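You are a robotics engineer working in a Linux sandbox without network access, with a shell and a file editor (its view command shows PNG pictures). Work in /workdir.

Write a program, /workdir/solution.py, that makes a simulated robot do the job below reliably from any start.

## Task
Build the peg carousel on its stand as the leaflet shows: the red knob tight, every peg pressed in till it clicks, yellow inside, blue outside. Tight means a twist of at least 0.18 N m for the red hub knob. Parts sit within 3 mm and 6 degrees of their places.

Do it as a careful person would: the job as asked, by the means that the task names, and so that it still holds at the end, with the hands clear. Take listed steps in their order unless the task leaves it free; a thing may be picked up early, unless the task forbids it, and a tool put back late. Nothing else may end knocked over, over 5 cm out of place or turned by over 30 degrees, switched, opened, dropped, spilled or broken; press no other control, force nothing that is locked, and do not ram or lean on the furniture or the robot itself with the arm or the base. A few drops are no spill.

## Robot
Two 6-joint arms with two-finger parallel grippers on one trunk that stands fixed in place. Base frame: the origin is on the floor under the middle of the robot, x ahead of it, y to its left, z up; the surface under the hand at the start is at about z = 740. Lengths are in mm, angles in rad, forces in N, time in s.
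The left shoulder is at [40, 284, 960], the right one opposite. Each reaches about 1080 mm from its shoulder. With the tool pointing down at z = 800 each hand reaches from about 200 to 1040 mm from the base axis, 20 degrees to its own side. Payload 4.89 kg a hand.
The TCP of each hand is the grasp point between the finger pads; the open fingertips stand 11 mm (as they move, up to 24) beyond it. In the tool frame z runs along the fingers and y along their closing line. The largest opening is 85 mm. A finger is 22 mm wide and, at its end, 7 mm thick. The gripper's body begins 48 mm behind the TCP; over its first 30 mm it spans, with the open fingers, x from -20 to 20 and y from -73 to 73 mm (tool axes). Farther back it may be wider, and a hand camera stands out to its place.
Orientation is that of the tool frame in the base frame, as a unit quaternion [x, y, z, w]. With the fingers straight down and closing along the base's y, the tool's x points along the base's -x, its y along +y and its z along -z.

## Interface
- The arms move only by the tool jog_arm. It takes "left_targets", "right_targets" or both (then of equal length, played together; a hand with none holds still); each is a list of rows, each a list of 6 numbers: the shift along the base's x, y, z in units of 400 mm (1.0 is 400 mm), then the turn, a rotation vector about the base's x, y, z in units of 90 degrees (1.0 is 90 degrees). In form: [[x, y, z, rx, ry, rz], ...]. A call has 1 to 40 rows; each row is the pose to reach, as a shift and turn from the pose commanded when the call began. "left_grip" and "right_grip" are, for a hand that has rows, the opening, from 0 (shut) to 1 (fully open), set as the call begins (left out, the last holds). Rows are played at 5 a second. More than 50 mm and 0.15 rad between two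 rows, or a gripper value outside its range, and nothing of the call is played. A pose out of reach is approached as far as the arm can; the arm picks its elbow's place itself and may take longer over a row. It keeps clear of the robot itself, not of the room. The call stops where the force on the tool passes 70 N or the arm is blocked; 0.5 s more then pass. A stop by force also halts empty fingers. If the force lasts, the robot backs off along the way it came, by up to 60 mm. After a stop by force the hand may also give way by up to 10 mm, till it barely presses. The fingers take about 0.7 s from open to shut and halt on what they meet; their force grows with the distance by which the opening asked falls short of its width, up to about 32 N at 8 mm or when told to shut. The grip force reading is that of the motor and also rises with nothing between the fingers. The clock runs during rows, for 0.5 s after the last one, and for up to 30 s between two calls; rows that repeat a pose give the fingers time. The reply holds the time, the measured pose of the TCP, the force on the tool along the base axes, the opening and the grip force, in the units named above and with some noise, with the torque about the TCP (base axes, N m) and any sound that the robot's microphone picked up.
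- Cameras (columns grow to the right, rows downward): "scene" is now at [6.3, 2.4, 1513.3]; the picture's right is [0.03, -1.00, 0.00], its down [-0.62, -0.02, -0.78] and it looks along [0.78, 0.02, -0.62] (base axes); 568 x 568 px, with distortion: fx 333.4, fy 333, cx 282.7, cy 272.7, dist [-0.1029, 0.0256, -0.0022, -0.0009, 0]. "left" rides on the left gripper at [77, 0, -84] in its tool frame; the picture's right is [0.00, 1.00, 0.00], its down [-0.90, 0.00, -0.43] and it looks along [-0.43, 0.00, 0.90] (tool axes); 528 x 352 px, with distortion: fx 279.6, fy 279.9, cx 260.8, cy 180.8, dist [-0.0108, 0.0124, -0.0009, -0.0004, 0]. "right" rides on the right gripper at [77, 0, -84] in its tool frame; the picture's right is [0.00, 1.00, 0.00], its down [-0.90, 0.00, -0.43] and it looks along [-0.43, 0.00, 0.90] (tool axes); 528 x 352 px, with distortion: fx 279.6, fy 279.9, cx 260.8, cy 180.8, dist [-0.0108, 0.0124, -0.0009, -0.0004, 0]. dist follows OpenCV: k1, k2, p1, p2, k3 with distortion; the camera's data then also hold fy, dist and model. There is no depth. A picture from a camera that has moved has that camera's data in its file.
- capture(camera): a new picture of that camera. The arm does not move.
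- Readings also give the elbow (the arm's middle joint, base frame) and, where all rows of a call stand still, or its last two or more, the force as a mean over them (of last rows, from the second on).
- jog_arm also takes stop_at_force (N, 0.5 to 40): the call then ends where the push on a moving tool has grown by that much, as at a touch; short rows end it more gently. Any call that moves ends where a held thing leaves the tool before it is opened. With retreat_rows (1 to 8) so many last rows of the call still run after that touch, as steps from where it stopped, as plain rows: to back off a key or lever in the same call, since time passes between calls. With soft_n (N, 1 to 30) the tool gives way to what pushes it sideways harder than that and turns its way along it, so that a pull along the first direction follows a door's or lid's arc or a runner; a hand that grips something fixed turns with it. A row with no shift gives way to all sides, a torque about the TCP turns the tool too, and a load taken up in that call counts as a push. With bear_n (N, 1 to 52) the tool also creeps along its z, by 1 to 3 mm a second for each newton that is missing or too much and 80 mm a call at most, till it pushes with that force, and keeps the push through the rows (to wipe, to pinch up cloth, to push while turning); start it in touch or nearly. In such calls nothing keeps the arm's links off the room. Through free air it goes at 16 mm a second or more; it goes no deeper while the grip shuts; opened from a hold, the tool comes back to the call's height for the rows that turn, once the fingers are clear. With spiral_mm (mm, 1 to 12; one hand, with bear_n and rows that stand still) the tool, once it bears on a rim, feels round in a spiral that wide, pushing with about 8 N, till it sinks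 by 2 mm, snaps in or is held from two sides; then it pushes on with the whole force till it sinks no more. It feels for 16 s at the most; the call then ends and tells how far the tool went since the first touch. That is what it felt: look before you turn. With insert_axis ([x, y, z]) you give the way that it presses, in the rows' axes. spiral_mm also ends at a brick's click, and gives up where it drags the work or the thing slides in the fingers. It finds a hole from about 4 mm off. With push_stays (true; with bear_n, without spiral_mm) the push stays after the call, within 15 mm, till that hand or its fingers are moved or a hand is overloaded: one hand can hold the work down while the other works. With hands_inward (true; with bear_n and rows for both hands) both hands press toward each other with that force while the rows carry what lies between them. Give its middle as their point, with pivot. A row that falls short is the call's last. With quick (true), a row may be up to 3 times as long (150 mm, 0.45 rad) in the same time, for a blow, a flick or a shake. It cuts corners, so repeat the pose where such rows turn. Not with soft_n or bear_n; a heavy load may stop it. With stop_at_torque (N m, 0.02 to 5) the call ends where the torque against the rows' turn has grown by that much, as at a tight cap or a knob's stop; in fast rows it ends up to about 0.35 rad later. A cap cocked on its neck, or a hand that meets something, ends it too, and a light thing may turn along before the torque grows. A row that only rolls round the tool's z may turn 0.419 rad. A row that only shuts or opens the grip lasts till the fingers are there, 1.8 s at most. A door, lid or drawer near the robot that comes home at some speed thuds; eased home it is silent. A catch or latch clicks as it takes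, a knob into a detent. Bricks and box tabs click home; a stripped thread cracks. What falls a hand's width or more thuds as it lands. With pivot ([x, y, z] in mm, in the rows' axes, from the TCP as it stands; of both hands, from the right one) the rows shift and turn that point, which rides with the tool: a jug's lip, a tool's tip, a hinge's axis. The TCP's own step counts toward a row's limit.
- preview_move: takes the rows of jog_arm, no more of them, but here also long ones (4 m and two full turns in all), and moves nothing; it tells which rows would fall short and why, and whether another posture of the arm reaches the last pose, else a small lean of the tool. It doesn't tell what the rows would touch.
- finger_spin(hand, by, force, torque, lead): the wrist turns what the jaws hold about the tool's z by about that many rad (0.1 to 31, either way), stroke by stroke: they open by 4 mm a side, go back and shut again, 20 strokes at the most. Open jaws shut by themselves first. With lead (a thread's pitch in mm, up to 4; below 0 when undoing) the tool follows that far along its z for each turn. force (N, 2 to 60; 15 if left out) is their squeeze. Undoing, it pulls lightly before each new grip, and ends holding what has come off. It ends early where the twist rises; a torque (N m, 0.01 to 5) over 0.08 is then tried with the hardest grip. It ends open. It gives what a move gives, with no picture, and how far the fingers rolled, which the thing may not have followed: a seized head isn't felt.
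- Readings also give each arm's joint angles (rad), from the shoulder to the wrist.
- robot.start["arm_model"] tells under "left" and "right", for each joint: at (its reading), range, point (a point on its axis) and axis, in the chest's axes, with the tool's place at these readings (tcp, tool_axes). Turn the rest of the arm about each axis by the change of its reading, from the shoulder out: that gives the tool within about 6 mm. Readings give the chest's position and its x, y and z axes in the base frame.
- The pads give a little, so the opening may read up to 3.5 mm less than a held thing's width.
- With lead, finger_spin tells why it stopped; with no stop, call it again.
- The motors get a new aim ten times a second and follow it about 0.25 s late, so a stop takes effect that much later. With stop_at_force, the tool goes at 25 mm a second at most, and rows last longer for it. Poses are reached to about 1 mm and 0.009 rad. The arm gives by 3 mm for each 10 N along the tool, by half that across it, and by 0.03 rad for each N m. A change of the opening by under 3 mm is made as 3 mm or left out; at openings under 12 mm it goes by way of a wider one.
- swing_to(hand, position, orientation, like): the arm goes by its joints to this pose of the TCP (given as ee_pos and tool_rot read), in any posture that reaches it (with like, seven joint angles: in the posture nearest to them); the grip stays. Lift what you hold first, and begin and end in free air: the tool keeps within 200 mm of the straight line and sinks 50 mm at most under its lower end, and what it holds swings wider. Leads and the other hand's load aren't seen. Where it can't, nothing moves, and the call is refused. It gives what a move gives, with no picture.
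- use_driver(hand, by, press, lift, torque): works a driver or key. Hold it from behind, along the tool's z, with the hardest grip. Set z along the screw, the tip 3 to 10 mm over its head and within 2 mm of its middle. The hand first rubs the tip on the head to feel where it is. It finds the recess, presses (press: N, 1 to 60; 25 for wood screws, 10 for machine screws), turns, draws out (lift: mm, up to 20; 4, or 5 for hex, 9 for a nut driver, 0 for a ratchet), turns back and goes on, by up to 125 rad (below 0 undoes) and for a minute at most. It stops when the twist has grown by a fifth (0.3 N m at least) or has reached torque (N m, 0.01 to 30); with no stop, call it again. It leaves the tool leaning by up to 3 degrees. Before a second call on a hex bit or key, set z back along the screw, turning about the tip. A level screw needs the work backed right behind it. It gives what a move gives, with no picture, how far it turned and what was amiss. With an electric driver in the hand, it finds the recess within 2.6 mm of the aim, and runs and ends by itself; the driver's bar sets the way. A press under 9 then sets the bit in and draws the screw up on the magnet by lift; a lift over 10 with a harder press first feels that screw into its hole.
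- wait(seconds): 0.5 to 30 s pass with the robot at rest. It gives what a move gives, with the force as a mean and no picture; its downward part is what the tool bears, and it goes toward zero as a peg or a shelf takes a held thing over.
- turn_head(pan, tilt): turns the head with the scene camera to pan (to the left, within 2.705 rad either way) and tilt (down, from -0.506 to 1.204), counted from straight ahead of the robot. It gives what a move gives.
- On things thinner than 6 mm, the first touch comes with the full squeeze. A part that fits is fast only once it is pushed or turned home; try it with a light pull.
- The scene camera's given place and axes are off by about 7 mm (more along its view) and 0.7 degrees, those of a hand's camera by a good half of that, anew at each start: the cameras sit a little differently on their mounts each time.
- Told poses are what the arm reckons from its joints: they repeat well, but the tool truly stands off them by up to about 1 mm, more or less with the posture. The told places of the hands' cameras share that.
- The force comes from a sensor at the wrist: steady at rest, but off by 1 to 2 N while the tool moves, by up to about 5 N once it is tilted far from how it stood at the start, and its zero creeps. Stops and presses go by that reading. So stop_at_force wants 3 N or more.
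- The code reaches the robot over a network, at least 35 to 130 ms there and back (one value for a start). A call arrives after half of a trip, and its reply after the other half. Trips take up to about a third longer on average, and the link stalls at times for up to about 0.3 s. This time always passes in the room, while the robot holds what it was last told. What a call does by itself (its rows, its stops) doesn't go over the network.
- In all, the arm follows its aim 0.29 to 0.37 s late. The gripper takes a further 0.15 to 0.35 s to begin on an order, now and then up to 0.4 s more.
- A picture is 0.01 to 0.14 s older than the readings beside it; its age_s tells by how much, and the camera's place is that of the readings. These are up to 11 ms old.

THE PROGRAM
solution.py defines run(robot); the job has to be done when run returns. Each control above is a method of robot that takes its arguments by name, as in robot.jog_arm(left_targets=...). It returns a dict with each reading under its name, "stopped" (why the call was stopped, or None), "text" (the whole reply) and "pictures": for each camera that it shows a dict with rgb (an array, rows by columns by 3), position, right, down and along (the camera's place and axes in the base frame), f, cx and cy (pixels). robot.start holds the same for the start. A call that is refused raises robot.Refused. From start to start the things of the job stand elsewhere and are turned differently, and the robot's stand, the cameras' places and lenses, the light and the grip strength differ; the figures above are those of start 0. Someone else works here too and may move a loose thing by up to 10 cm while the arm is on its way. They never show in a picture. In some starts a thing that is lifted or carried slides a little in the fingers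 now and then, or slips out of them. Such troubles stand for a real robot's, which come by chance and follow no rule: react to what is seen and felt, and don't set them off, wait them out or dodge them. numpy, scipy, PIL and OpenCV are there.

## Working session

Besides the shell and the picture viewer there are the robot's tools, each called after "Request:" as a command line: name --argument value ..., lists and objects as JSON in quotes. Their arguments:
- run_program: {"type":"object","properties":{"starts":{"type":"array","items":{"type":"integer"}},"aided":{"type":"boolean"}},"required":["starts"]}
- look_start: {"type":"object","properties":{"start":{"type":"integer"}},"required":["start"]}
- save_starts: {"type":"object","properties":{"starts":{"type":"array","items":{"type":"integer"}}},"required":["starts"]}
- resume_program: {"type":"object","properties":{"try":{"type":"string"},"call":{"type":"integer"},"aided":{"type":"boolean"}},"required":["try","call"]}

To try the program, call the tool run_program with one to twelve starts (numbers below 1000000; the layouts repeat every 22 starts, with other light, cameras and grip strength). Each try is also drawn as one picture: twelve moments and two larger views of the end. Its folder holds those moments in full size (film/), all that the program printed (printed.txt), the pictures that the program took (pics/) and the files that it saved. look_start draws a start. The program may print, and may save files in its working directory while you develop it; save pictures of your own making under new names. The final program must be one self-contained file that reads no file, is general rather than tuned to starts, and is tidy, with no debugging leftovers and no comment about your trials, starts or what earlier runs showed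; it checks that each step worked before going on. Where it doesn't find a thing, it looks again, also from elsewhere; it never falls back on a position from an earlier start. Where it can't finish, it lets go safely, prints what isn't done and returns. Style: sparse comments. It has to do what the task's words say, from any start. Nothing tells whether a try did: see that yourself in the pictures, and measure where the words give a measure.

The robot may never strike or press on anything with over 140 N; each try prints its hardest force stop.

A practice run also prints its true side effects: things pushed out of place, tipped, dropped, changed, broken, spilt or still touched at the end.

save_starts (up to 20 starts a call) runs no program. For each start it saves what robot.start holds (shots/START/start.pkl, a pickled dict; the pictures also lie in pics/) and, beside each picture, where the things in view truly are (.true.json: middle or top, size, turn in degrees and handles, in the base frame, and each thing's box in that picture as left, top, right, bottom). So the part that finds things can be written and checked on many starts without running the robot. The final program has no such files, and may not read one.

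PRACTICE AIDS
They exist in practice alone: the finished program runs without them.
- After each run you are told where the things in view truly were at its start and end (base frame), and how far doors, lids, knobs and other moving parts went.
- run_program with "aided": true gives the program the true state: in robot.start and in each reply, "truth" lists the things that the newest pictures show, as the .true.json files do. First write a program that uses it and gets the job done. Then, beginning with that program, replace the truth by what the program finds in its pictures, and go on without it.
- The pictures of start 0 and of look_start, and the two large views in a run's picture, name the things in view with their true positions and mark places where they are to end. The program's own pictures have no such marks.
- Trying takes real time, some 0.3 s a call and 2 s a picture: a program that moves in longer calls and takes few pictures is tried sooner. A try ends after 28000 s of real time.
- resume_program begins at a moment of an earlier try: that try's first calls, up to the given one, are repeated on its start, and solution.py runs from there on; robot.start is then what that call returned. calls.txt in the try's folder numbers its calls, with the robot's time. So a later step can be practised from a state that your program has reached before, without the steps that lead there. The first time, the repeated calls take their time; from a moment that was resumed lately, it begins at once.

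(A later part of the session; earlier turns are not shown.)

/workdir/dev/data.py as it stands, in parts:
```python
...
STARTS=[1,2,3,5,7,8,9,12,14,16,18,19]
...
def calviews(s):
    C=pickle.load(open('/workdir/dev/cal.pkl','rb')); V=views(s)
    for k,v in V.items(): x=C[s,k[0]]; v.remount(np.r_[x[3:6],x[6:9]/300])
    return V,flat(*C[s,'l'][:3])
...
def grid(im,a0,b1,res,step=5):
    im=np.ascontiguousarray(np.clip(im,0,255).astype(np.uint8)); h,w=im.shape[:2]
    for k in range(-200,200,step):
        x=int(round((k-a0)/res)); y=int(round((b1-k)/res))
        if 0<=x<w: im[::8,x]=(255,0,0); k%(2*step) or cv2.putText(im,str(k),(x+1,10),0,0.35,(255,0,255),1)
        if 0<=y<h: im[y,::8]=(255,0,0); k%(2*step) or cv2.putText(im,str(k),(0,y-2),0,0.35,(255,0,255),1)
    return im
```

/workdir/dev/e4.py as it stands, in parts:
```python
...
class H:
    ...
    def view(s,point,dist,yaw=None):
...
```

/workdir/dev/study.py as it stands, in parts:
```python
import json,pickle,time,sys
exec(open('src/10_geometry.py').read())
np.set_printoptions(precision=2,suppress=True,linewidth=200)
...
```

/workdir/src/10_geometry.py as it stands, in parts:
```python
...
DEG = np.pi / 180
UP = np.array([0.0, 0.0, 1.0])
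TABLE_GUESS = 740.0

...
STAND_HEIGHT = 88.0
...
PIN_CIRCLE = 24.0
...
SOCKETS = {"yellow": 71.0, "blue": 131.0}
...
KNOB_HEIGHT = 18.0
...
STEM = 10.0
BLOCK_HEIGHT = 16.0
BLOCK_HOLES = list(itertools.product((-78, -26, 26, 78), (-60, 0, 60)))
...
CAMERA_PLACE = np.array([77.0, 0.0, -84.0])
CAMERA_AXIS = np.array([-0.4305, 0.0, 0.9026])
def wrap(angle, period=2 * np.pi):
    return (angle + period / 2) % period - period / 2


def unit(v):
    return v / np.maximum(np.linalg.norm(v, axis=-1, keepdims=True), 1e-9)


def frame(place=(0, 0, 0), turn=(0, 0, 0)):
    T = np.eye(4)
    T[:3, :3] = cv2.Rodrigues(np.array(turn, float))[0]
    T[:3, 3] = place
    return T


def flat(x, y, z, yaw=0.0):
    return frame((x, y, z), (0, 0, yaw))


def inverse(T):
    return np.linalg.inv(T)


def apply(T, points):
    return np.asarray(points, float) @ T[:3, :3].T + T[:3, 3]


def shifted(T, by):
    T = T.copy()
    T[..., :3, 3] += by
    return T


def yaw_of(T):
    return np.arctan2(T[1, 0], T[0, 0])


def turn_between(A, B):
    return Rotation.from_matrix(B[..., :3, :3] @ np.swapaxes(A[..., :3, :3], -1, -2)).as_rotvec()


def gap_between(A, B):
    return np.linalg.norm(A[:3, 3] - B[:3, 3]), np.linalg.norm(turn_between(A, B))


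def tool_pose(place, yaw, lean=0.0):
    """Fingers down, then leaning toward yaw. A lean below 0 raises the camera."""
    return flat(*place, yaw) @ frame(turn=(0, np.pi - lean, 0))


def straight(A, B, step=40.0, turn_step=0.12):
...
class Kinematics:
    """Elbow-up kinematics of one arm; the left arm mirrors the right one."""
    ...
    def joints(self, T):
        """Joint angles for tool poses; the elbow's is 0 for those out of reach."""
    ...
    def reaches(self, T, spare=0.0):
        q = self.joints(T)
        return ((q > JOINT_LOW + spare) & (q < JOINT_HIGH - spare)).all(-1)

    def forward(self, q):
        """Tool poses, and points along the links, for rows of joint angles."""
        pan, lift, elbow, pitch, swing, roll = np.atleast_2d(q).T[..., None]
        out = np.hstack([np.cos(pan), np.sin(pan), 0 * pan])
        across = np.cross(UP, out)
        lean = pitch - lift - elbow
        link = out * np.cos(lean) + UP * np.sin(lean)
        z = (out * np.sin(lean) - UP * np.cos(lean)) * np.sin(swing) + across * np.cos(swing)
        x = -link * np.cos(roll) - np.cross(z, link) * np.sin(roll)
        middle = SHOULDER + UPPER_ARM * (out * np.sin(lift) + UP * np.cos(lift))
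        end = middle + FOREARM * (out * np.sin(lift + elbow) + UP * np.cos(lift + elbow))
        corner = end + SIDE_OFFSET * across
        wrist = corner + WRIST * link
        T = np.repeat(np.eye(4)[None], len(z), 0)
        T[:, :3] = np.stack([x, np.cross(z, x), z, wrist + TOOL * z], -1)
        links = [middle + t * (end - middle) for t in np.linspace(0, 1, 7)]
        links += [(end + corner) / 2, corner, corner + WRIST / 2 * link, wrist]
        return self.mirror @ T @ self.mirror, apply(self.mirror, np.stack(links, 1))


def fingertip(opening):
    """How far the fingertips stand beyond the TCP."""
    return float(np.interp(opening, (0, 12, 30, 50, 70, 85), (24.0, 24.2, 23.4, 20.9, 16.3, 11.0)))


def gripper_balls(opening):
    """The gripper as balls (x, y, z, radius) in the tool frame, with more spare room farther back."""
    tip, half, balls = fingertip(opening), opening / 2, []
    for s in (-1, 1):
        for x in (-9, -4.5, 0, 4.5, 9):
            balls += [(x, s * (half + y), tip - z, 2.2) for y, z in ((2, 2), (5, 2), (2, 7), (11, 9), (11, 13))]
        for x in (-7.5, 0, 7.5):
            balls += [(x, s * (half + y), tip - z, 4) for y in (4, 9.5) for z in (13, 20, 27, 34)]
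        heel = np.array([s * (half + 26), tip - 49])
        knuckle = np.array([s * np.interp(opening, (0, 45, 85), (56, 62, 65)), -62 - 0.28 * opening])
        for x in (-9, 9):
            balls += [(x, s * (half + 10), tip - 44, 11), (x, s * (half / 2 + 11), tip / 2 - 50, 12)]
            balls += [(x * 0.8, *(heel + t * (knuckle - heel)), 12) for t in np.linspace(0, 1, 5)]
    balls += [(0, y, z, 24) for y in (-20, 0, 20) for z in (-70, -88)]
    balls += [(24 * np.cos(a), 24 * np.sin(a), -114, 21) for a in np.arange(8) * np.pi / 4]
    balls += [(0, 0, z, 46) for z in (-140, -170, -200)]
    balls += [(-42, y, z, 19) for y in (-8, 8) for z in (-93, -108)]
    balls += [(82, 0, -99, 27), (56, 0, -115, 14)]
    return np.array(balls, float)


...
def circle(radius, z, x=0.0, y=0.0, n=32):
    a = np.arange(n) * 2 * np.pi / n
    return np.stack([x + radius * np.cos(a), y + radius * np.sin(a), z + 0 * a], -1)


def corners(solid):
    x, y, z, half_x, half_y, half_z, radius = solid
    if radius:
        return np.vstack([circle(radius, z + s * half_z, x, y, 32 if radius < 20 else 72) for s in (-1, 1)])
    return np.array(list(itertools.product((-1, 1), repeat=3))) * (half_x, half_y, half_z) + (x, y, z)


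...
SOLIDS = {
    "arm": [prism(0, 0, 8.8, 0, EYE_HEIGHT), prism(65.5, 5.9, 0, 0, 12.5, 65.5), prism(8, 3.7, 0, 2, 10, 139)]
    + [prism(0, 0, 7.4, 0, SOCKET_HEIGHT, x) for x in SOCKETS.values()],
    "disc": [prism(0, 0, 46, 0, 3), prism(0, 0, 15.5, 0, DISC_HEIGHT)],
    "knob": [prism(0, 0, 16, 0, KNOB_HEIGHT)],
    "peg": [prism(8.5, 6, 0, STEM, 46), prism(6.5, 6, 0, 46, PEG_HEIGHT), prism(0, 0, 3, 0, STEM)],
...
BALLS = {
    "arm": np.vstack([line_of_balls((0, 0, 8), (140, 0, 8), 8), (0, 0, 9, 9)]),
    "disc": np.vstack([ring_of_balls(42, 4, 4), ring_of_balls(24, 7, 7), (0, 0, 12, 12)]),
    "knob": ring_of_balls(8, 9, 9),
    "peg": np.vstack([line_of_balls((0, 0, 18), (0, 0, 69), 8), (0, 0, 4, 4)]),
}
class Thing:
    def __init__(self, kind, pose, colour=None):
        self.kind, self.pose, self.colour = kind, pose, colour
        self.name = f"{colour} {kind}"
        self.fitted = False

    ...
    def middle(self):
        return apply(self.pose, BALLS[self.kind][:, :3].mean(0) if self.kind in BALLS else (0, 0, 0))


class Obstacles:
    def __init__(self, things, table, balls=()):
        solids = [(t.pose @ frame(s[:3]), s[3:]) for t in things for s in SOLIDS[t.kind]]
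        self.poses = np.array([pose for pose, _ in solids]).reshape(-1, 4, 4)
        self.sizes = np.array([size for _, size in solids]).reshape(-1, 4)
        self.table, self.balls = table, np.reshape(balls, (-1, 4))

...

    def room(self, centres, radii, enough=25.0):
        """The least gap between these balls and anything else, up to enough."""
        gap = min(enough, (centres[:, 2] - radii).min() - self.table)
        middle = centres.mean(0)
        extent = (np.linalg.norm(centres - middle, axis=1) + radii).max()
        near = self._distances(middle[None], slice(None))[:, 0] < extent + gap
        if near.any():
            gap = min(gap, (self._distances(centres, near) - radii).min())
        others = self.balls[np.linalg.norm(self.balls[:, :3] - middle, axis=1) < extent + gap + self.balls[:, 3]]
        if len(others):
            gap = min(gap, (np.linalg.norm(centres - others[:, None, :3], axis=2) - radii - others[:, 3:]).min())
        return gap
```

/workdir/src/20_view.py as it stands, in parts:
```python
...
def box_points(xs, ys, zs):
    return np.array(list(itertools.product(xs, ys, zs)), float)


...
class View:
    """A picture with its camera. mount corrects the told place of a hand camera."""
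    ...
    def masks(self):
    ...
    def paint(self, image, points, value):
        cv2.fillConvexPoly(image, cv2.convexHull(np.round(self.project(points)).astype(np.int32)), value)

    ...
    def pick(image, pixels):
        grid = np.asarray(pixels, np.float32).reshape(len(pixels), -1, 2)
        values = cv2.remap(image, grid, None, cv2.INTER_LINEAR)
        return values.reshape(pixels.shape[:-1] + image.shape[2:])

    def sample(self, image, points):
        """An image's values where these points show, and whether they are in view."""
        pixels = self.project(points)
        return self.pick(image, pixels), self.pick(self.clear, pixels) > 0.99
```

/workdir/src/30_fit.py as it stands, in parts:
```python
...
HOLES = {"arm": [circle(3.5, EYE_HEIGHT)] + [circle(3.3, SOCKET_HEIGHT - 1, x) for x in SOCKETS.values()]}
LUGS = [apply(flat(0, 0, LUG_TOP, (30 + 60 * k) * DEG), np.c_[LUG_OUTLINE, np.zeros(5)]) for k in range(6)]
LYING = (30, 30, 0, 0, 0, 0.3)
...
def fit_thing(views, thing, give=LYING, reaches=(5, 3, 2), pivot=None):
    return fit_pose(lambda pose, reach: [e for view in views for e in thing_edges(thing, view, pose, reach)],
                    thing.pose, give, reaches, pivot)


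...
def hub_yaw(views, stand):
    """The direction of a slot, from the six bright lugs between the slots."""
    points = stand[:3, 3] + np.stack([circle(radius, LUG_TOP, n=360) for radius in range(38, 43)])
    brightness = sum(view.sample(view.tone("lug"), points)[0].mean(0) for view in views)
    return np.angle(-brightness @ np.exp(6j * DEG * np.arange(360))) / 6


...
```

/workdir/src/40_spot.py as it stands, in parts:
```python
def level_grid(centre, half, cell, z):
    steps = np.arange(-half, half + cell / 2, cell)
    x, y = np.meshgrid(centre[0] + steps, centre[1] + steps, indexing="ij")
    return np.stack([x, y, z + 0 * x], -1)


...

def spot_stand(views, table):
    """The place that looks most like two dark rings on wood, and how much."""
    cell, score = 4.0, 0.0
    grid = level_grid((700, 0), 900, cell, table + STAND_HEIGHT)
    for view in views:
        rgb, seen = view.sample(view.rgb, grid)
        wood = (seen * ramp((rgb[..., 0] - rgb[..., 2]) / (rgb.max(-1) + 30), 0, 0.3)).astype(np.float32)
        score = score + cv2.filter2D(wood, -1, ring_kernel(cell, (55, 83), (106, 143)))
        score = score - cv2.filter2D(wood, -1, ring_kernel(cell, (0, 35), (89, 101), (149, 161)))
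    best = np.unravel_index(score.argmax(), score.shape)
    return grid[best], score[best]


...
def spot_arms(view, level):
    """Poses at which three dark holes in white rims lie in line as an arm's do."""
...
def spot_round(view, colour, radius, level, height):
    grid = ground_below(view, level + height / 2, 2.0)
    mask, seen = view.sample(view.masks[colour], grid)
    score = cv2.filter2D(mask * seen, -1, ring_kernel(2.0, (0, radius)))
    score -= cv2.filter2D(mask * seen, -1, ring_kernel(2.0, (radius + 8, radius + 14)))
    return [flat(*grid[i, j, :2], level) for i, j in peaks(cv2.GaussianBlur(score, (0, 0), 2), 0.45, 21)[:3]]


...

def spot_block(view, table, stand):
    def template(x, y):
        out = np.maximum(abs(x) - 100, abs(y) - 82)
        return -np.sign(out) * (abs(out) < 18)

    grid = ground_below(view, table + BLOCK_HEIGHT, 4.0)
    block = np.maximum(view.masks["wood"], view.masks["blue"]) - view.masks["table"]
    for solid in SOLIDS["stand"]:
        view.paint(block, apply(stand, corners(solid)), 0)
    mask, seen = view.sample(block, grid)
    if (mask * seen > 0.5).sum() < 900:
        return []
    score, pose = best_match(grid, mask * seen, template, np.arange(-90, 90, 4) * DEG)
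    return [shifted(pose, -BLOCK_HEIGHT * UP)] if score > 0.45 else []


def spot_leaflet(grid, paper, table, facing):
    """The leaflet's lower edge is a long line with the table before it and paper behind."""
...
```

View /tmp/a.png

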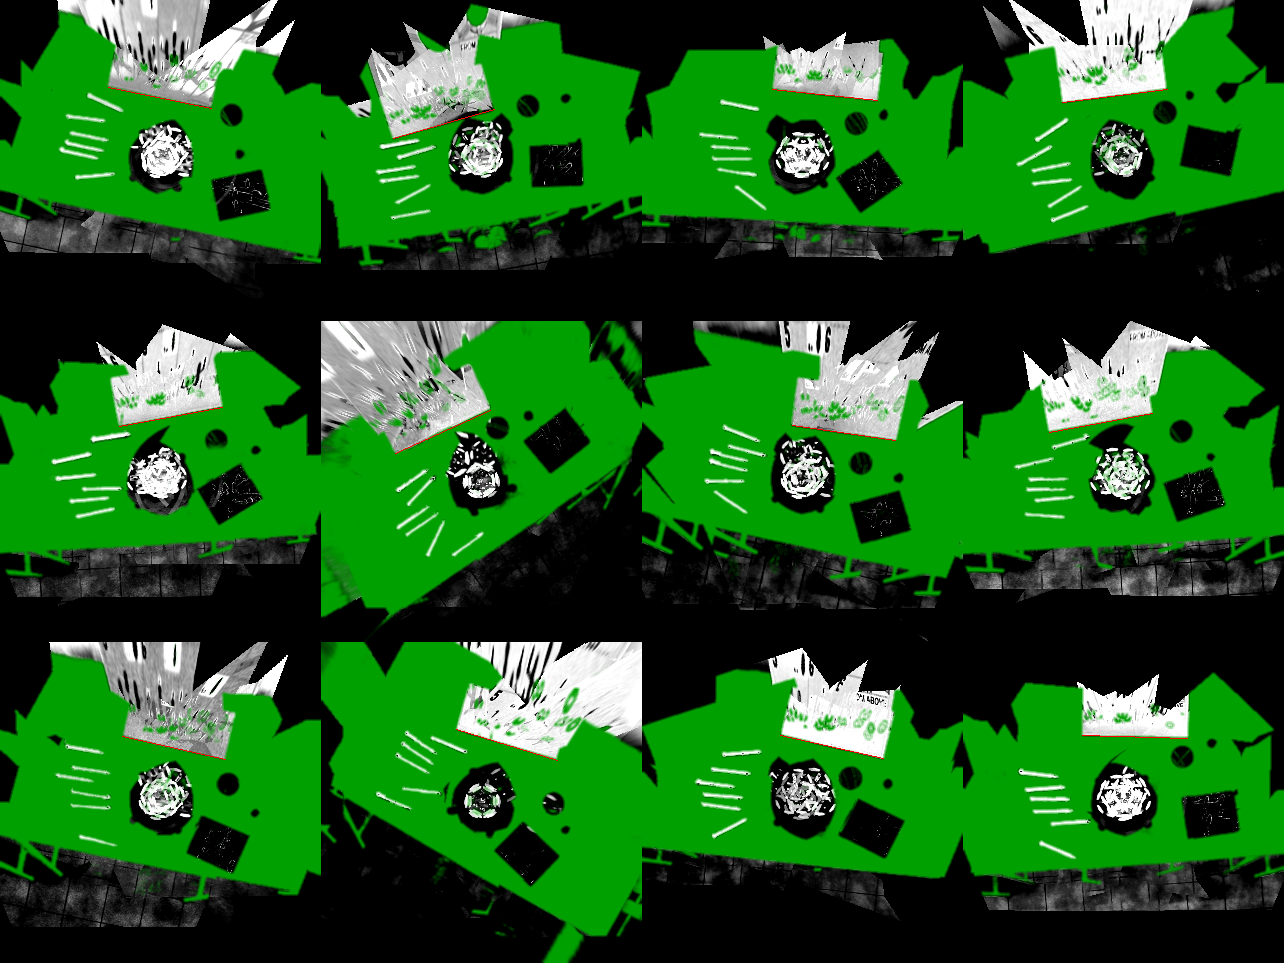

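```bash
cd /workdir && python3 - <<'E'
g=open('src/10_geometry.py').read()
g=g.replace("TABLE_GUESS = 740.0","TABLE = 740.0").replace("self.fitted = False","self.placed = False")
g=g.replace('''    def forward(self, q):''','''    def raised(self, T, level):
        """This pose brought up to a level, and as much nearer as it takes to reach it."""
        inward = unit((self.shoulder - T[:3, 3]) * (1, 1, 0))
        poses = [shifted(T, max(level - T[2, 3], 0) * UP + k * inward) for k in range(0, 300, 10)]
        return poses[self.reaches(np.array(poses)).argmax()] if level > T[2, 3] else T

    def sweep(self, A, B):
        """Rows from A to B along a line in joint space, easing in and out."""
        a, b = self.joints(A), self.joints(B)
        fine = self.forward(np.linspace(a, b, 21))[0]
        rows = 20 * max(np.linalg.norm(np.diff(fine[:, :3, 3], axis=0), axis=1).max() / 46,
                        np.linalg.norm(turn_between(fine[:-1], fine[1:]), axis=1).max() / 0.138)
        steps = np.r_[0.3, 0.7, np.ones(max(0, int(rows - 1))), 0.7, 0.3]
        path = self.forward(a + (b - a) * (np.cumsum(steps) / steps.sum())[:, None])[0]
        return np.concatenate([path[:-1], [B]])

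    def forward(self, q):''')
g=g.replace("def __init__(self, things, table, balls=()):","def __init__(self, things, balls=()):").replace("self.table, self.balls = table, np.reshape(balls, (-1, 4))","self.balls = np.reshape(balls, (-1, 4))").replace("- self.table)","- TABLE)")
g=g.replace('''def gripper_balls(opening):''','''def carried(T, balls):
    return np.c_[apply(T, balls[:, :3]), balls[:, 3]]


def gripper_balls(opening):''')
g=g.replace('''    def room(self, centres, radii, enough=25.0):
        """The least gap between these balls and anything else, up to enough."""
''','''    def room(self, balls, enough=25.0):
        """The least gap between these balls and anything else, up to enough."""
        centres, radii = balls[:, :3], balls[:, 3]
''')
open('src/10_geometry.py','w').write(g)
s=open('src/40_spot.py').read()
s=s.replace("def spot_stand(views, table):","def spot_stand(views):").replace("table + STAND_HEIGHT","TABLE + STAND_HEIGHT").replace("def spot_block(view, table, stand):","def spot_block(view, stand):").replace("table + BLOCK_HEIGHT","TABLE + BLOCK_HEIGHT")
open('src/40_spot.py','w').write(s)
E
cat > src/45_hand.py <<'E'


class Setback(Exception):
    """A step did not work; it may on another try."""


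class Hand:
    def __init__(self, robot, side):
        self.robot, self.side, self.kin = robot, side, Kinematics(side)
        self.mount, self.gain = np.zeros(6), 1.0
        self.held = self.grip = None
        self.read(robot.start)
        self.aim = self.pose

    def read(self, reply):
        turn = Rotation.from_quat(reply[f"{self.side}_tool_rot"]).as_rotvec()
        self.pose = frame(reply[f"{self.side}_ee_pos"], turn)
        self.opening = reply[f"{self.side}_opening"]
        self.force = np.array(reply[f"{self.side}_wrist_force"], float)
        self.stopped, self.text = reply.get("stopped"), reply.get("text", "")
        if self.held:
            self.held.pose = self.pose @ self.grip

    def play(self, path, opening=None, **options):
        """Runs through poses, and tells whether it got to the end."""
        if opening is not None:
            options[f"{self.side}_grip"] = float(np.clip(opening / 85, 0, 1))
        for first in range(0, len(path), 22):
            poses = np.array(path[first:first + 22])
            rows = np.c_[(poses[:, :3, 3] - self.aim[:3, 3]) / 400, turn_between(self.aim, poses) / (np.pi / 2)]
            self.read(self.robot.jog_arm(**{f"{self.side}_targets": rows.tolist()}, **options))
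            shift, turn = self.pose[:3, 3] - poses[-1, :3, 3], turn_between(poses[-1], self.pose)
            if self.stopped or "bear_n" in options:
                self.aim = self.pose
                return not self.stopped
            # Rows count from the commanded pose, which the measured one only scatters about.
            trust = 0.0 if options else 0.3
            self.aim = shifted(poses[-1], trust * shift)
            self.aim[:3, :3] = frame(turn=trust * turn)[:3, :3] @ self.aim[:3, :3]
        return True

    def line(self, goal, step=20.0, **options):
        return self.play(straight(self.aim, goal, step), **options)

    def set_opening(self, opening):
        self.play([self.aim], opening)

    def take(self, thing):
        self.held, self.grip = thing, inverse(self.pose) @ thing.pose

    def look(self):
        picture = self.robot.capture(camera=self.side)["pictures"][self.side]
        return View(picture, self.pose, self.opening, self.mount, self.gain)

    def load(self):
        """The gripper and what it holds, as balls in the tool frame."""
        balls = gripper_balls(self.opening)
        return np.vstack([balls, carried(self.grip, BALLS[self.held.kind])]) if self.held else balls

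    def links(self, T):
        points = self.kin.forward(self.kin.joints(T))[1][0]
        return np.c_[points, np.full(len(points), 62.0)]

    def room(self, T, balls, obstacles):
        return min(obstacles.room(carried(T, balls)), obstacles.room(self.links(T)))
E
cat > src/46_bench.py <<'E'


class Bench:
    """What is known of the things on the table."""

    def __init__(self, stand):
        self.stand = Thing("stand", stand, "wood")
        self.things = [self.stand]
        self.grid = level_grid(stand[:2, 3], 640, 4.0, TABLE)
        self.bare, self.paper = np.zeros((2, *self.grid.shape[:2]), np.float32)
        self.facing = np.arctan2(stand[1, 3], stand[0, 3])

    def all(self, kind, colour=None):
        return [t for t in self.things if t.kind == kind and colour in (None, t.colour)]

    def loose(self, kind, colour=None):
        return [t for t in self.all(kind, colour) if not t.placed]

    def move(self, base, pose):
        """Gives the stand or the block a new pose, along with what it carries."""
        riders = [t for t in self.things if t.placed] if base is self.stand else self.pegs_in(base).values()
        for thing in riders:
            thing.pose = pose @ inverse(base.pose) @ thing.pose
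        base.pose = pose

    def holes(self, block):
        return [block.pose @ flat(x, y, BLOCK_HEIGHT - STEM) for x, y in BLOCK_HOLES]

    def pegs_in(self, block):
        return {k: peg for k, hole in enumerate(self.holes(block))
                for peg in self.loose("peg") if gap_between(peg.pose, hole)[0] < 8}

    def map_ground(self, view):
        for ground, name in ((self.bare, "table"), (self.paper, "white")):
            mask, seen = view.sample(view.masks[name], self.grid)
            np.maximum(ground, cv2.blur(mask * seen, (3, 3)), out=ground)

    def on_bare_table(self, points, margin):
        inside = cv2.distanceTransform(np.uint8(self.bare > 0.7), cv2.DIST_L2, 5) * 4.0
        return View.pick(inside, (points - self.grid[0, 0])[..., 1::-1] / 4.0) > margin

    def find_leaflet(self):
        pose = spot_leaflet(self.grid, self.paper * (1 - self.bare), self.bare, self.facing)
        if pose is not None:
            self.things = [t for t in self.things if t.kind != "leaflet"] + [Thing("leaflet", pose, "white")]

    def notice(self, view):
        """Brings the loose things up to date with a picture, and returns those that it shows."""
        self.map_ground(view)
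        spotted = [Thing("arm", pose, "white") for pose in spot_arms(view, TABLE)]
        spotted += [Thing("disc", pose, "teal") for pose in spot_round(view, "teal", 44, TABLE, 4)]
        spotted += [Thing("knob", pose, "red") for pose in spot_round(view, "red", 15, TABLE, KNOB_HEIGHT)]
        spotted += [Thing("block", pose, "wood") for pose in spot_block(view, self.stand.pose)]
        shown = []
        for thing in spotted:
            if self.in_view(view, thing) > 0.8:
                thing.pose, share = fit_thing([view], thing)
                if share > 0.6:
                    shown.append(self.enter(thing))
        for block in (t for t in shown if t.kind == "block"):
            shown += self.notice_pegs(view, block)
        for thing in self.loose("arm") + self.loose("disc") + self.loose("knob"):
            if thing not in shown and self.shows(view, thing, "table") > 0.5:
                self.things.remove(thing)
        return shown

    def hidden(self, view, thing):
        """A mask of the stand, for a thing that lies lower than it."""
        mask = np.zeros_like(view.clear)
        if thing.middle[2] < self.stand.pose[2, 3] - 15:
            view.paint(mask, apply(self.stand.pose, corners(SOLIDS["stand"][0])), 1)
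        return mask

    def in_view(self, view, thing):
        hidden, seen = view.sample(self.hidden(view, thing), apply(thing.pose, MARKS[thing.kind]))
        return (seen & (hidden < 0.5)).mean()

    def shows(self, view, thing, colour):
        mask, seen = view.sample(view.masks[colour], apply(thing.pose, MARKS[thing.kind]))
        return (mask * seen).mean()

    def enter(self, new):
        for old in self.loose(new.kind):
            if new.kind == "block":
                self.move(old, flat(*new.pose[:3, 3], yaw_of(old.pose) + wrap(yaw_of(new.pose) - yaw_of(old.pose), np.pi)))
                return old
            if new.kind != "arm" or np.linalg.norm(old.middle - new.middle) < 11:
                old.pose = new.pose
                return old
        self.things.append(new)
        return new

    def notice_pegs(self, view, block):
        known, shown = self.pegs_in(block), []
        for k, hole in enumerate(self.holes(block)):
            for colour in SOCKETS:
                peg = Thing("peg", hole, colour)
                if self.shows(view, peg, colour) > 0.6 and fit_thing([view], peg, (2, 2, 0, 0, 0, 0), (3, 2))[1] > 0.6:
                    if k not in known:
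                        known[k] = peg
                        self.things.append(peg)
                    shown.append(known[k])
        return shown
E
python3 - <<'E'
s=open('/workdir/src/30_fit.py').read()
s=s.replace('LUGS = [','''MARKS = {
    "arm": np.linspace((8, 0, 12), (124, 0, 12), 30),
    "disc": np.vstack([circle(40, 3), circle(26, 3, n=16)]),
    "knob": circle(11, KNOB_HEIGHT),
    "peg": np.linspace((0, 0, 20), (0, 0, 72), 20),
    "block": box_points(np.linspace(-90, 90, 7), np.linspace(-72, 72, 6), (BLOCK_HEIGHT,)),
}
LUGS = [''')
open('/workdir/src/30_fit.py','w').write(s)
E
cat > src/47_plan.py <<'E'


WIDTH = {"arm": 12.0, "disc": 31.0, "knob": 31.5, "peg": 12.0}
OPEN = {"arm": 20.0, "disc": 44.0, "knob": 45.0, "peg": 24.0}
RISE = {"arm": 28.0, "disc": 38.0, "knob": 30.0, "peg": 40.0}
LEANS = np.arange(-55, 51, 5) * DEG


def pinch(yaw, lean, lowest, level, width):
    """A tool pose with the fingers down to lowest, and their pads centred on the z axis at level."""
    sin, cos, height = abs(np.sin(lean)), np.cos(lean), level - lowest
    back = -11 * cos - height * sin / cos
    front = min(-11 * cos + height * cos / max(sin, 1e-6), back + 22 / cos)
    tips = (-np.sign(lean) * (back + front) / 2, 0, lowest + 11 * sin)
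    return flat(0, 0, 0, yaw) @ tool_pose(tips, 0, lean) @ flat(0, 0, -fingertip(width))


def grasps(kind):
    """Tool poses in a thing's frame, and what speaks against each."""
    found = []
    for lean in LEANS:
        cost = abs(lean) / DEG
        if kind == "arm":
            found += [(flat(x, 0, 0) @ pinch(yaw, lean, 2.5, 11, 12), cost + 2 * yaw + extra)
                      for x, extra in ((43, 0), (101, 30), (26, 30)) for yaw in (0, np.pi)]
        elif kind == "peg":
            found += [(pinch(yaw, lean, lowest, lowest + 14, 12), cost + lowest - 44)
                      for lowest in (44, 55) for yaw in (0, np.pi)]
        else:
            found += [(pinch(yaw, lean, 5, 12, 31), cost) for yaw in np.arange(16) * np.pi / 8]
    return np.array([pose for pose, _ in found]), np.array([cost for _, cost in found])


def turned_round(pose, n):
    return [pose @ flat(0, 0, 0, k * 2 * np.pi / n) for k in range(n)]


class Reach:
    """What it costs each hand to hold a thing with each grasp at each of some poses."""

    def __init__(self, planner, thing, poses, upright=False):
        self.planner, self.thing, self.poses = planner, thing, np.array(poses)
        self.grasps, cost = grasps(thing.kind)
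        self.tools = self.poses[:, None] @ self.grasps
        self.cost = np.array([cost + self.strain(hand) for hand in planner.hands])
        if upright:
            self.cost[:, self.tools[..., 2, 2] > -0.9999] = np.inf
        self.obstacles = [planner.obstacles(hand, [thing], parked=True) for hand in planner.hands]
        self.balls, self.checked = gripper_balls(OPEN[thing.kind]), set()

    def strain(self, hand):
        q = hand.kin.joints(self.tools)
        within = hand.kin.reaches(self.tools, 0.08) & hand.kin.reaches(shifted(self.tools, RISE[self.thing.kind] * UP), 0.04)
        strain = 30 * np.maximum(0.6 - q[..., 2], 0) + 4 * np.maximum(abs(q[..., 5]) - 1.6, 0) + abs(q[..., 5])
        return np.where(within, strain, np.inf)

    def confirm(self, h, p, g):
        """Whether an entry stands as it is; one that is cramped gets dearer."""
        if (h, p, g) in self.checked:
            return True
        self.checked.add((h, p, g))
        rises = np.linspace(0, RISE[self.thing.kind], 3)
        room = min(self.planner.hands[h].room(shifted(self.tools[p, g], up * UP), self.balls, self.obstacles[h]) for up in rises)
        if room < 1.5:
            self.cost[h, p, g] += 25 if room > 0 else np.inf
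        return room >= 1.5


def cheapest(cost):
    return np.unravel_index(cost.argmin(), cost.shape) if np.isfinite(cost).any() else None


class Planner:
    def __init__(self, bench, hands):
        self.bench, self.hands = bench, hands

    @staticmethod
    def rest(hand):
        return tool_pose((400, 560 if hand.side == "left" else -560, 1100), 0)

    def obstacles(self, hand, without=(), parked=False):
        other = self.hands[self.hands[0] is hand]
        pose = self.rest(other) if parked else other.pose
        things = [t for t in self.bench.things if t not in without and t is not hand.held]
        return Obstacles(things, np.vstack([carried(pose, other.load()), other.links(pose)]))

    def route(self, hand, goal, opening=None):
        """Rows to a pose that keep clear of everything, or None."""
        balls, obstacles = hand.load(), self.obstacles(hand)
        if opening is not None:
            balls = np.vstack([balls, gripper_balls(opening)])
        ends = [(T, min(hand.room(T, balls, obstacles), 6) - 2) for T in (hand.aim, goal)]

        def clear(T):
            needed = min(room + 0.12 * np.dot(gap_between(T, end), (1, 100)) for end, room in ends)
            return hand.room(T, balls, obstacles) >= min(needed, 22)

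        for height in (0, 150, 200, 260, 330, 400):
            stops = [hand.aim, hand.kin.raised(hand.aim, TABLE + height), hand.kin.raised(goal, TABLE + height), goal]
            legs = [hand.kin.sweep(a, b) for a, b in zip(stops, stops[1:]) if a is not b]
            path = np.concatenate(legs + [[goal]])
            if all(clear(T) for a, b in zip([hand.aim, *path], path) for T in straight(a, b, 24, 0.08)):
                return path
        return None

    def viewpoints(self, hand, point, distance, yaw=0.0, lean=0.0, aside=0.0, firm=1.0):
        """Tool poses that show a point, the best first. yaw counts from the line out of the shoulder."""
        out = np.arctan2(*(point - hand.kin.shoulder)[1::-1])
        poses, costs = [], []
        for y, l in itertools.product(np.arange(-165, 166, 15) * DEG, np.arange(-60, 61, 10) * DEG):
            centred = tool_pose(point, out + y, l)
            for tilt, farther in itertools.product((0, -0.2, 0.25), (0, 50, 110)):
                ray = unit(CAMERA_AXIS + (tilt, aside, 0))
                poses.append(shifted(centred, -centred[:3, :3] @ (CAMERA_PLACE + (distance + farther) * ray)))
                slant = np.arccos(-centred[2, :3] @ ray)
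                costs.append(slant ** 2 + firm * (abs(y - yaw) + abs(l - lean)) + abs(tilt) + farther / 200)
        poses = np.array(poses)[np.argsort(costs)]
        balls, obstacles = gripper_balls(85), self.obstacles(hand)
        return (T for T in poses[hand.kin.reaches(poses, 0.08)] if hand.room(T, balls, obstacles) > 24)

    def carry(self, thing, goals, upright=False):
        """The cost, hand, grasp and goal of the best way to take a thing to one of these poses, or None."""
        here, there = Reach(self, thing, [thing.pose]), Reach(self, thing, goals, upright)
        while best := cheapest(here.cost + there.cost):
            h, p, g = best
            if here.confirm(h, 0, g) and there.confirm(h, p, g):
                return here.cost[h, 0, g] + there.cost[best], self.hands[h], here.grasps[g], goals[p]
        return None

    def stopover(self, thing, goals, upright=False):
        """Like carry, but to a resting place from which another grasp gets it to a goal."""
        spots = self.resting_places(thing)
        if not len(spots):
            return None
        here, between = Reach(self, thing, [thing.pose]), Reach(self, thing, spots)
        there = Reach(self, thing, goals, upright)
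        while True:
            first, second = here.cost + between.cost, between.cost + 2 * there.cost.min(1, keepdims=True)
            total = first.min((0, 2)) + second.min((0, 2)) + np.arange(len(spots)) * 10 / len(spots)
            if not np.isfinite(total).any():
                return None
            s = total.argmin()
            (h, g), (h2, g2) = cheapest(first[:, s]), cheapest(second[:, s])
            if (here.confirm(h, 0, g) and there.confirm(h2, there.cost[h2, :, g2].argmin(), g2)
                    and between.confirm(h, s, g) and between.confirm(h2, s, g2)):
                return total[s], self.hands[h], here.grasps[g], spots[s]

    def resting_places(self, thing):
        """Free holes of the block for a peg, else free spots on the table, the nearest first."""
        bench = self.bench
        if thing.kind == "peg":
            return [pose for block in bench.all("block") for k, hole in enumerate(bench.holes(block))
                    if k not in bench.pegs_in(block) for pose in turned_round(hole, 2)]
        points = level_grid(bench.stand.pose[:2, 3], 480, 30.0, TABLE).reshape(-1, 3)
        points = points[bench.on_bare_table(points, 30) & (np.linalg.norm(points[:, :2], axis=1) < 900)]
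        points = points[np.argsort(np.linalg.norm(points - thing.middle, axis=1))]
        balls, obstacles = BALLS[thing.kind], Obstacles([t for t in bench.things if t is not thing])
        centred = flat(-balls[:, 0].mean(), 0, 0)
        poses = np.array([pose @ centred for point in points
                          for pose in turned_round(frame(point), 12 if thing.kind == "arm" else 4)]).reshape(-1, 4, 4)
        spread = np.einsum("pij,bj->pbi", poses[:, :3, :3], balls[:, :3]) + poses[:, None, :3, 3]
        poses = poses[bench.on_bare_table(spread, 26).all(1)] if len(poses) else poses
        return [pose for pose in poses if obstacles.room(carried(shifted(pose, 10 * UP), balls), 30, -np.inf) >= 30]
E
python3 - <<'E'
g=open('/workdir/src/10_geometry.py').read()
g=g.replace("def room(self, balls, enough=25.0):","def room(self, balls, enough=25.0, floor=TABLE):").replace(".min() - TABLE)",".min() - floor)")
open('/workdir/src/10_geometry.py','w').write(g)
g=open('/workdir/src/47_plan.py').read()
g=g.replace("carried(shifted(pose, 10 * UP), balls), 30","carried(pose, balls), 30")
open('/workdir/src/47_plan.py','w').write(g)
E
cat > dev/t7.py <<'E'
exec(open('dev/data.py').read())
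class Rb: pass
def desc(m):
    if m is None: return 'None'
    c,h,g,goal=m; return f"{h.side[0]}{np.arcsin(-g[2,0])/-DEG*-1:.0f}({c:.0f})"
for s in map(int,sys.argv[1:]) if len(sys.argv)>1 else STARTS:
    V,H=calviews(s); rb=Rb(); rb.start=pickle.load(open(f'shots/{s}/start.pkl','rb')); t0=time.time()
    H=H@flat(0,0,0,hub_yaw([v for k,v in V.items() if 'cal' in k],H))
    B=Bench(H); P=Planner(B,[Hand(rb,x) for x in('left','right')])
    for k,v in V.items(): B.notice(v) if 'sur' in k else B.map_ground(v)
    B.find_leaflet(); print(s,{k:len(B.all(k)) for k in('arm','disc','knob','block','leaflet')},len(B.all('peg','yellow')),len(B.all('peg','blue')),'%.1fs'%(time.time()-t0))
    def step(kind,colour,groups,upright=False):
        out=[]; t0=time.time()
        while groups and B.loose(kind,colour):
            goals=[g for G in groups for g in G]
            M=[(P.carry(t,goals,upright),t) for t in B.loose(kind,colour)]; M=[m for m in M if m[0]]
            if M:
                m,t=min(M,key=lambda m:m[0][0]); t.pose=m[3]; t.placed=True; groups=[G for G in groups if not any(g is m[3] for g in G)]; out.append(desc(m)); continue
            for t in B.loose(kind,colour):
                m=P.stopover(t,goals,upright)
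                if m: t.pose=m[3]; out.append('via:'+desc(m)); break
            else: out.append(f'STUCK{len(groups)}'); break
        print('   ',kind,colour,*out,'%.1fs'%(time.time()-t0))
        for t,G in zip(B.loose(kind,colour),groups): t.pose=G[0]; t.placed=True
    A=[p@flat(PIN_CIRCLE,0,0) for p in turned_round(H,6)]
    step('arm',None,[[a] for a in A]); step('disc',None,[turned_round(H@flat(0,0,15),16)]); step('knob',None,[turned_round(H@flat(0,0,31),16)],True)
    for c,x in SOCKETS.items(): step('peg',c,[turned_round(a@flat(x,0,6),2) for a in A])
E
python3 dev/t7.py
```

```text
1 {'arm': 6, 'disc': 1, 'knob': 1, 'block': 1, 'leaflet': 1} 5 6 2.5s
    arm None r0(4) l0(16) l-10(31) l-15(42) STUCK2 0.7s
    disc None r5(12) 0.0s
    knob None r0(0) 0.0s
    peg yellow r0(1) r0(1) r0(2) r0(2) r0(2) 0.3s
    peg blue r0(1) r0(2) r0(2) r0(2) r0(2) r10(25) 0.4s
2 {'arm': 6, 'disc': 1, 'knob': 1, 'block': 1, 'leaflet': 1} 6 6 2.3s
    arm None l0(1) l0(2) l0(3) l0(5) l0(7) l10(34) 0.5s
    disc None r35(75) 0.0s
    knob None via:r30(65) l0(0) 0.5s
    peg yellow l0(1) r0(2) l0(7) r5(18) l30(65) r45(98) 0.4s
    peg blue l0(1) r0(2) r0(4) l15(34) l15(38) l35(100) 0.4s
3 {'arm': 6, 'disc': 1, 'knob': 1, 'block': 1, 'leaflet': 1} 6 6 2.3s
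    arm None l0(4) l0(7) r0(11) l0(14) l10(28) STUCK1 0.6s
    disc None r5(15) 0.0s
    knob None via:r10(24) r0(0) 0.4s
    peg yellow r0(1) r0(2) r0(2) l0(6) r10(26) r15(36) 0.4s
    peg blue r0(1) r0(2) r0(2) l15(34) r25(54) STUCK1 2.1s
5 {'arm': 6, 'disc': 1, 'knob': 1, 'block': 1, 'leaflet': 1} 6 6 2.2s
    arm None l0(1) l0(2) l0(3) l0(4) l0(6) l0(14) 0.5s
    disc None r-35(87) 0.1s
    knob None STUCK1 0.4s
    peg yellow r0(1) r10(26) l15(37) r25(57) r40(89) via:r0(16) l0(4) 0.5s
    peg blue r0(1) r0(5) r15(37) l25(58) via:r0(17) l0(5) via:r0(18) l0(5) 0.5s
7 {'arm': 6, 'disc': 1, 'knob': 1, 'block': 1, 'leaflet': 1} 6 6 2.3s
    arm None l0(4) l0(4) l0(5) l0(6) l0(14) l40(90) 0.5s
    disc None r15(35) 0.0s
    knob None via:r0(7) l0(0) 0.5s
    peg yellow l0(1) r0(1) l0(2) r0(2) l15(34) r30(67) 0.4s
    peg blue r0(1) r0(2) r0(3) l10(24) l25(58) STUCK1 2.0s
8 {'arm': 6, 'disc': 1, 'knob': 1, 'block': 1, 'leaflet': 1} 6 6 2.3s
    arm None l0(1) l0(2) l0(3) l0(4) l0(7) l0(14) 0.5s
    disc None l0(0) 0.0s
    knob None via:l5(13) l0(0) 0.6s
    peg yellow l0(1) l0(1) l0(2) l0(2) l5(14) l15(34) 0.4s
    peg blue l0(1) l0(1) l0(1) l0(2) l0(6) l0(7) 0.4s
9 {'arm': 6, 'disc': 1, 'knob': 1, 'block': 1, 'leaflet': 1} 6 6 2.3s
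    arm None r0(7) l5(26) l-20(51) l35(89) STUCK2 0.9s
    disc None r0(0) 0.0s
    knob None r0(0) 0.0s
    peg yellow r0(1) r0(2) r0(2) r0(2) r0(2) r5(13) 0.4s
    peg blue r0(1) r0(2) r0(2) r5(14) r5(14) r20(41) 0.4s
12 {'arm': 6, 'disc': 1, 'knob': 1, 'block': 1, 'leaflet': 1} 6 6 2.4s
    arm None l0(4) l0(6) l0(14) l5(17) l5(17) l25(57) 0.5s
    disc None r30(65) 0.0s
    knob None via:r0(5) l0(0) 0.4s
    peg yellow l0(1) r0(1) r0(7) l5(15) l20(45) l25(56) 0.4s
    peg blue r0(1) r0(2) r0(3) l10(23) l25(57) via:r-20(153) l35(73) 0.8s
14 {'arm': 6, 'disc': 1, 'knob': 1, 'block': 1, 'leaflet': 1} 6 6 2.0s
    arm None r0(6) l0(14) l-15(39) l-25(66) STUCK2 0.7s
    disc None r0(0) 0.0s
    knob None r0(0) 0.0s
    peg yellow r0(1) r0(2) r0(2) r0(3) r0(3) r10(22) 0.4s
    peg blue r0(1) r0(2) r0(3) r10(24) r10(25) r20(45) 0.4s
16 {'arm': 6, 'disc': 1, 'knob': 1, 'block': 1, 'leaflet': 1} 6 6 2.3s
    arm None r0(3) r0(6) r0(6) r0(9) r0(13) r-10(36) 0.5s
    disc None r0(0) 0.0s
    knob None r0(0) 0.0s
    peg yellow r0(1) r0(2) r0(2) r0(2) r0(3) r0(3) 0.4s
    peg blue r0(2) r0(2) r0(2) r0(3) r0(3) r0(3) 0.4s
18 {'arm': 6, 'disc': 1, 'knob': 1, 'block': 1, 'leaflet': 1} 6 6 2.3s
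    arm None l0(11) l0(14) l-5(19) l25(56) STUCK2 0.7s
    disc None r0(3) 0.1s
    knob None r0(0) 0.0s
    peg yellow r0(1) r0(2) r0(3) r10(26) r10(27) r15(36) 0.4s
    peg blue r0(1) r0(2) r0(3) r25(55) r25(55) r30(66) 0.4s
19 {'arm': 6, 'disc': 1, 'knob': 1, 'block': 1, 'leaflet': 1} 6 6 2.1s
    arm None l0(4) l0(5) l0(5) l0(6) l0(14) l5(17) 0.5s
    disc None r15(34) 0.0s
    knob None via:r20(50) l0(0) 0.4s
    peg yellow r0(2) r0(2) r0(3) l5(16) l15(36) r20(47) 0.4s
    peg blue r0(2) r0(2) r0(3) l15(38) l30(64) r35(78) 0.4s
```

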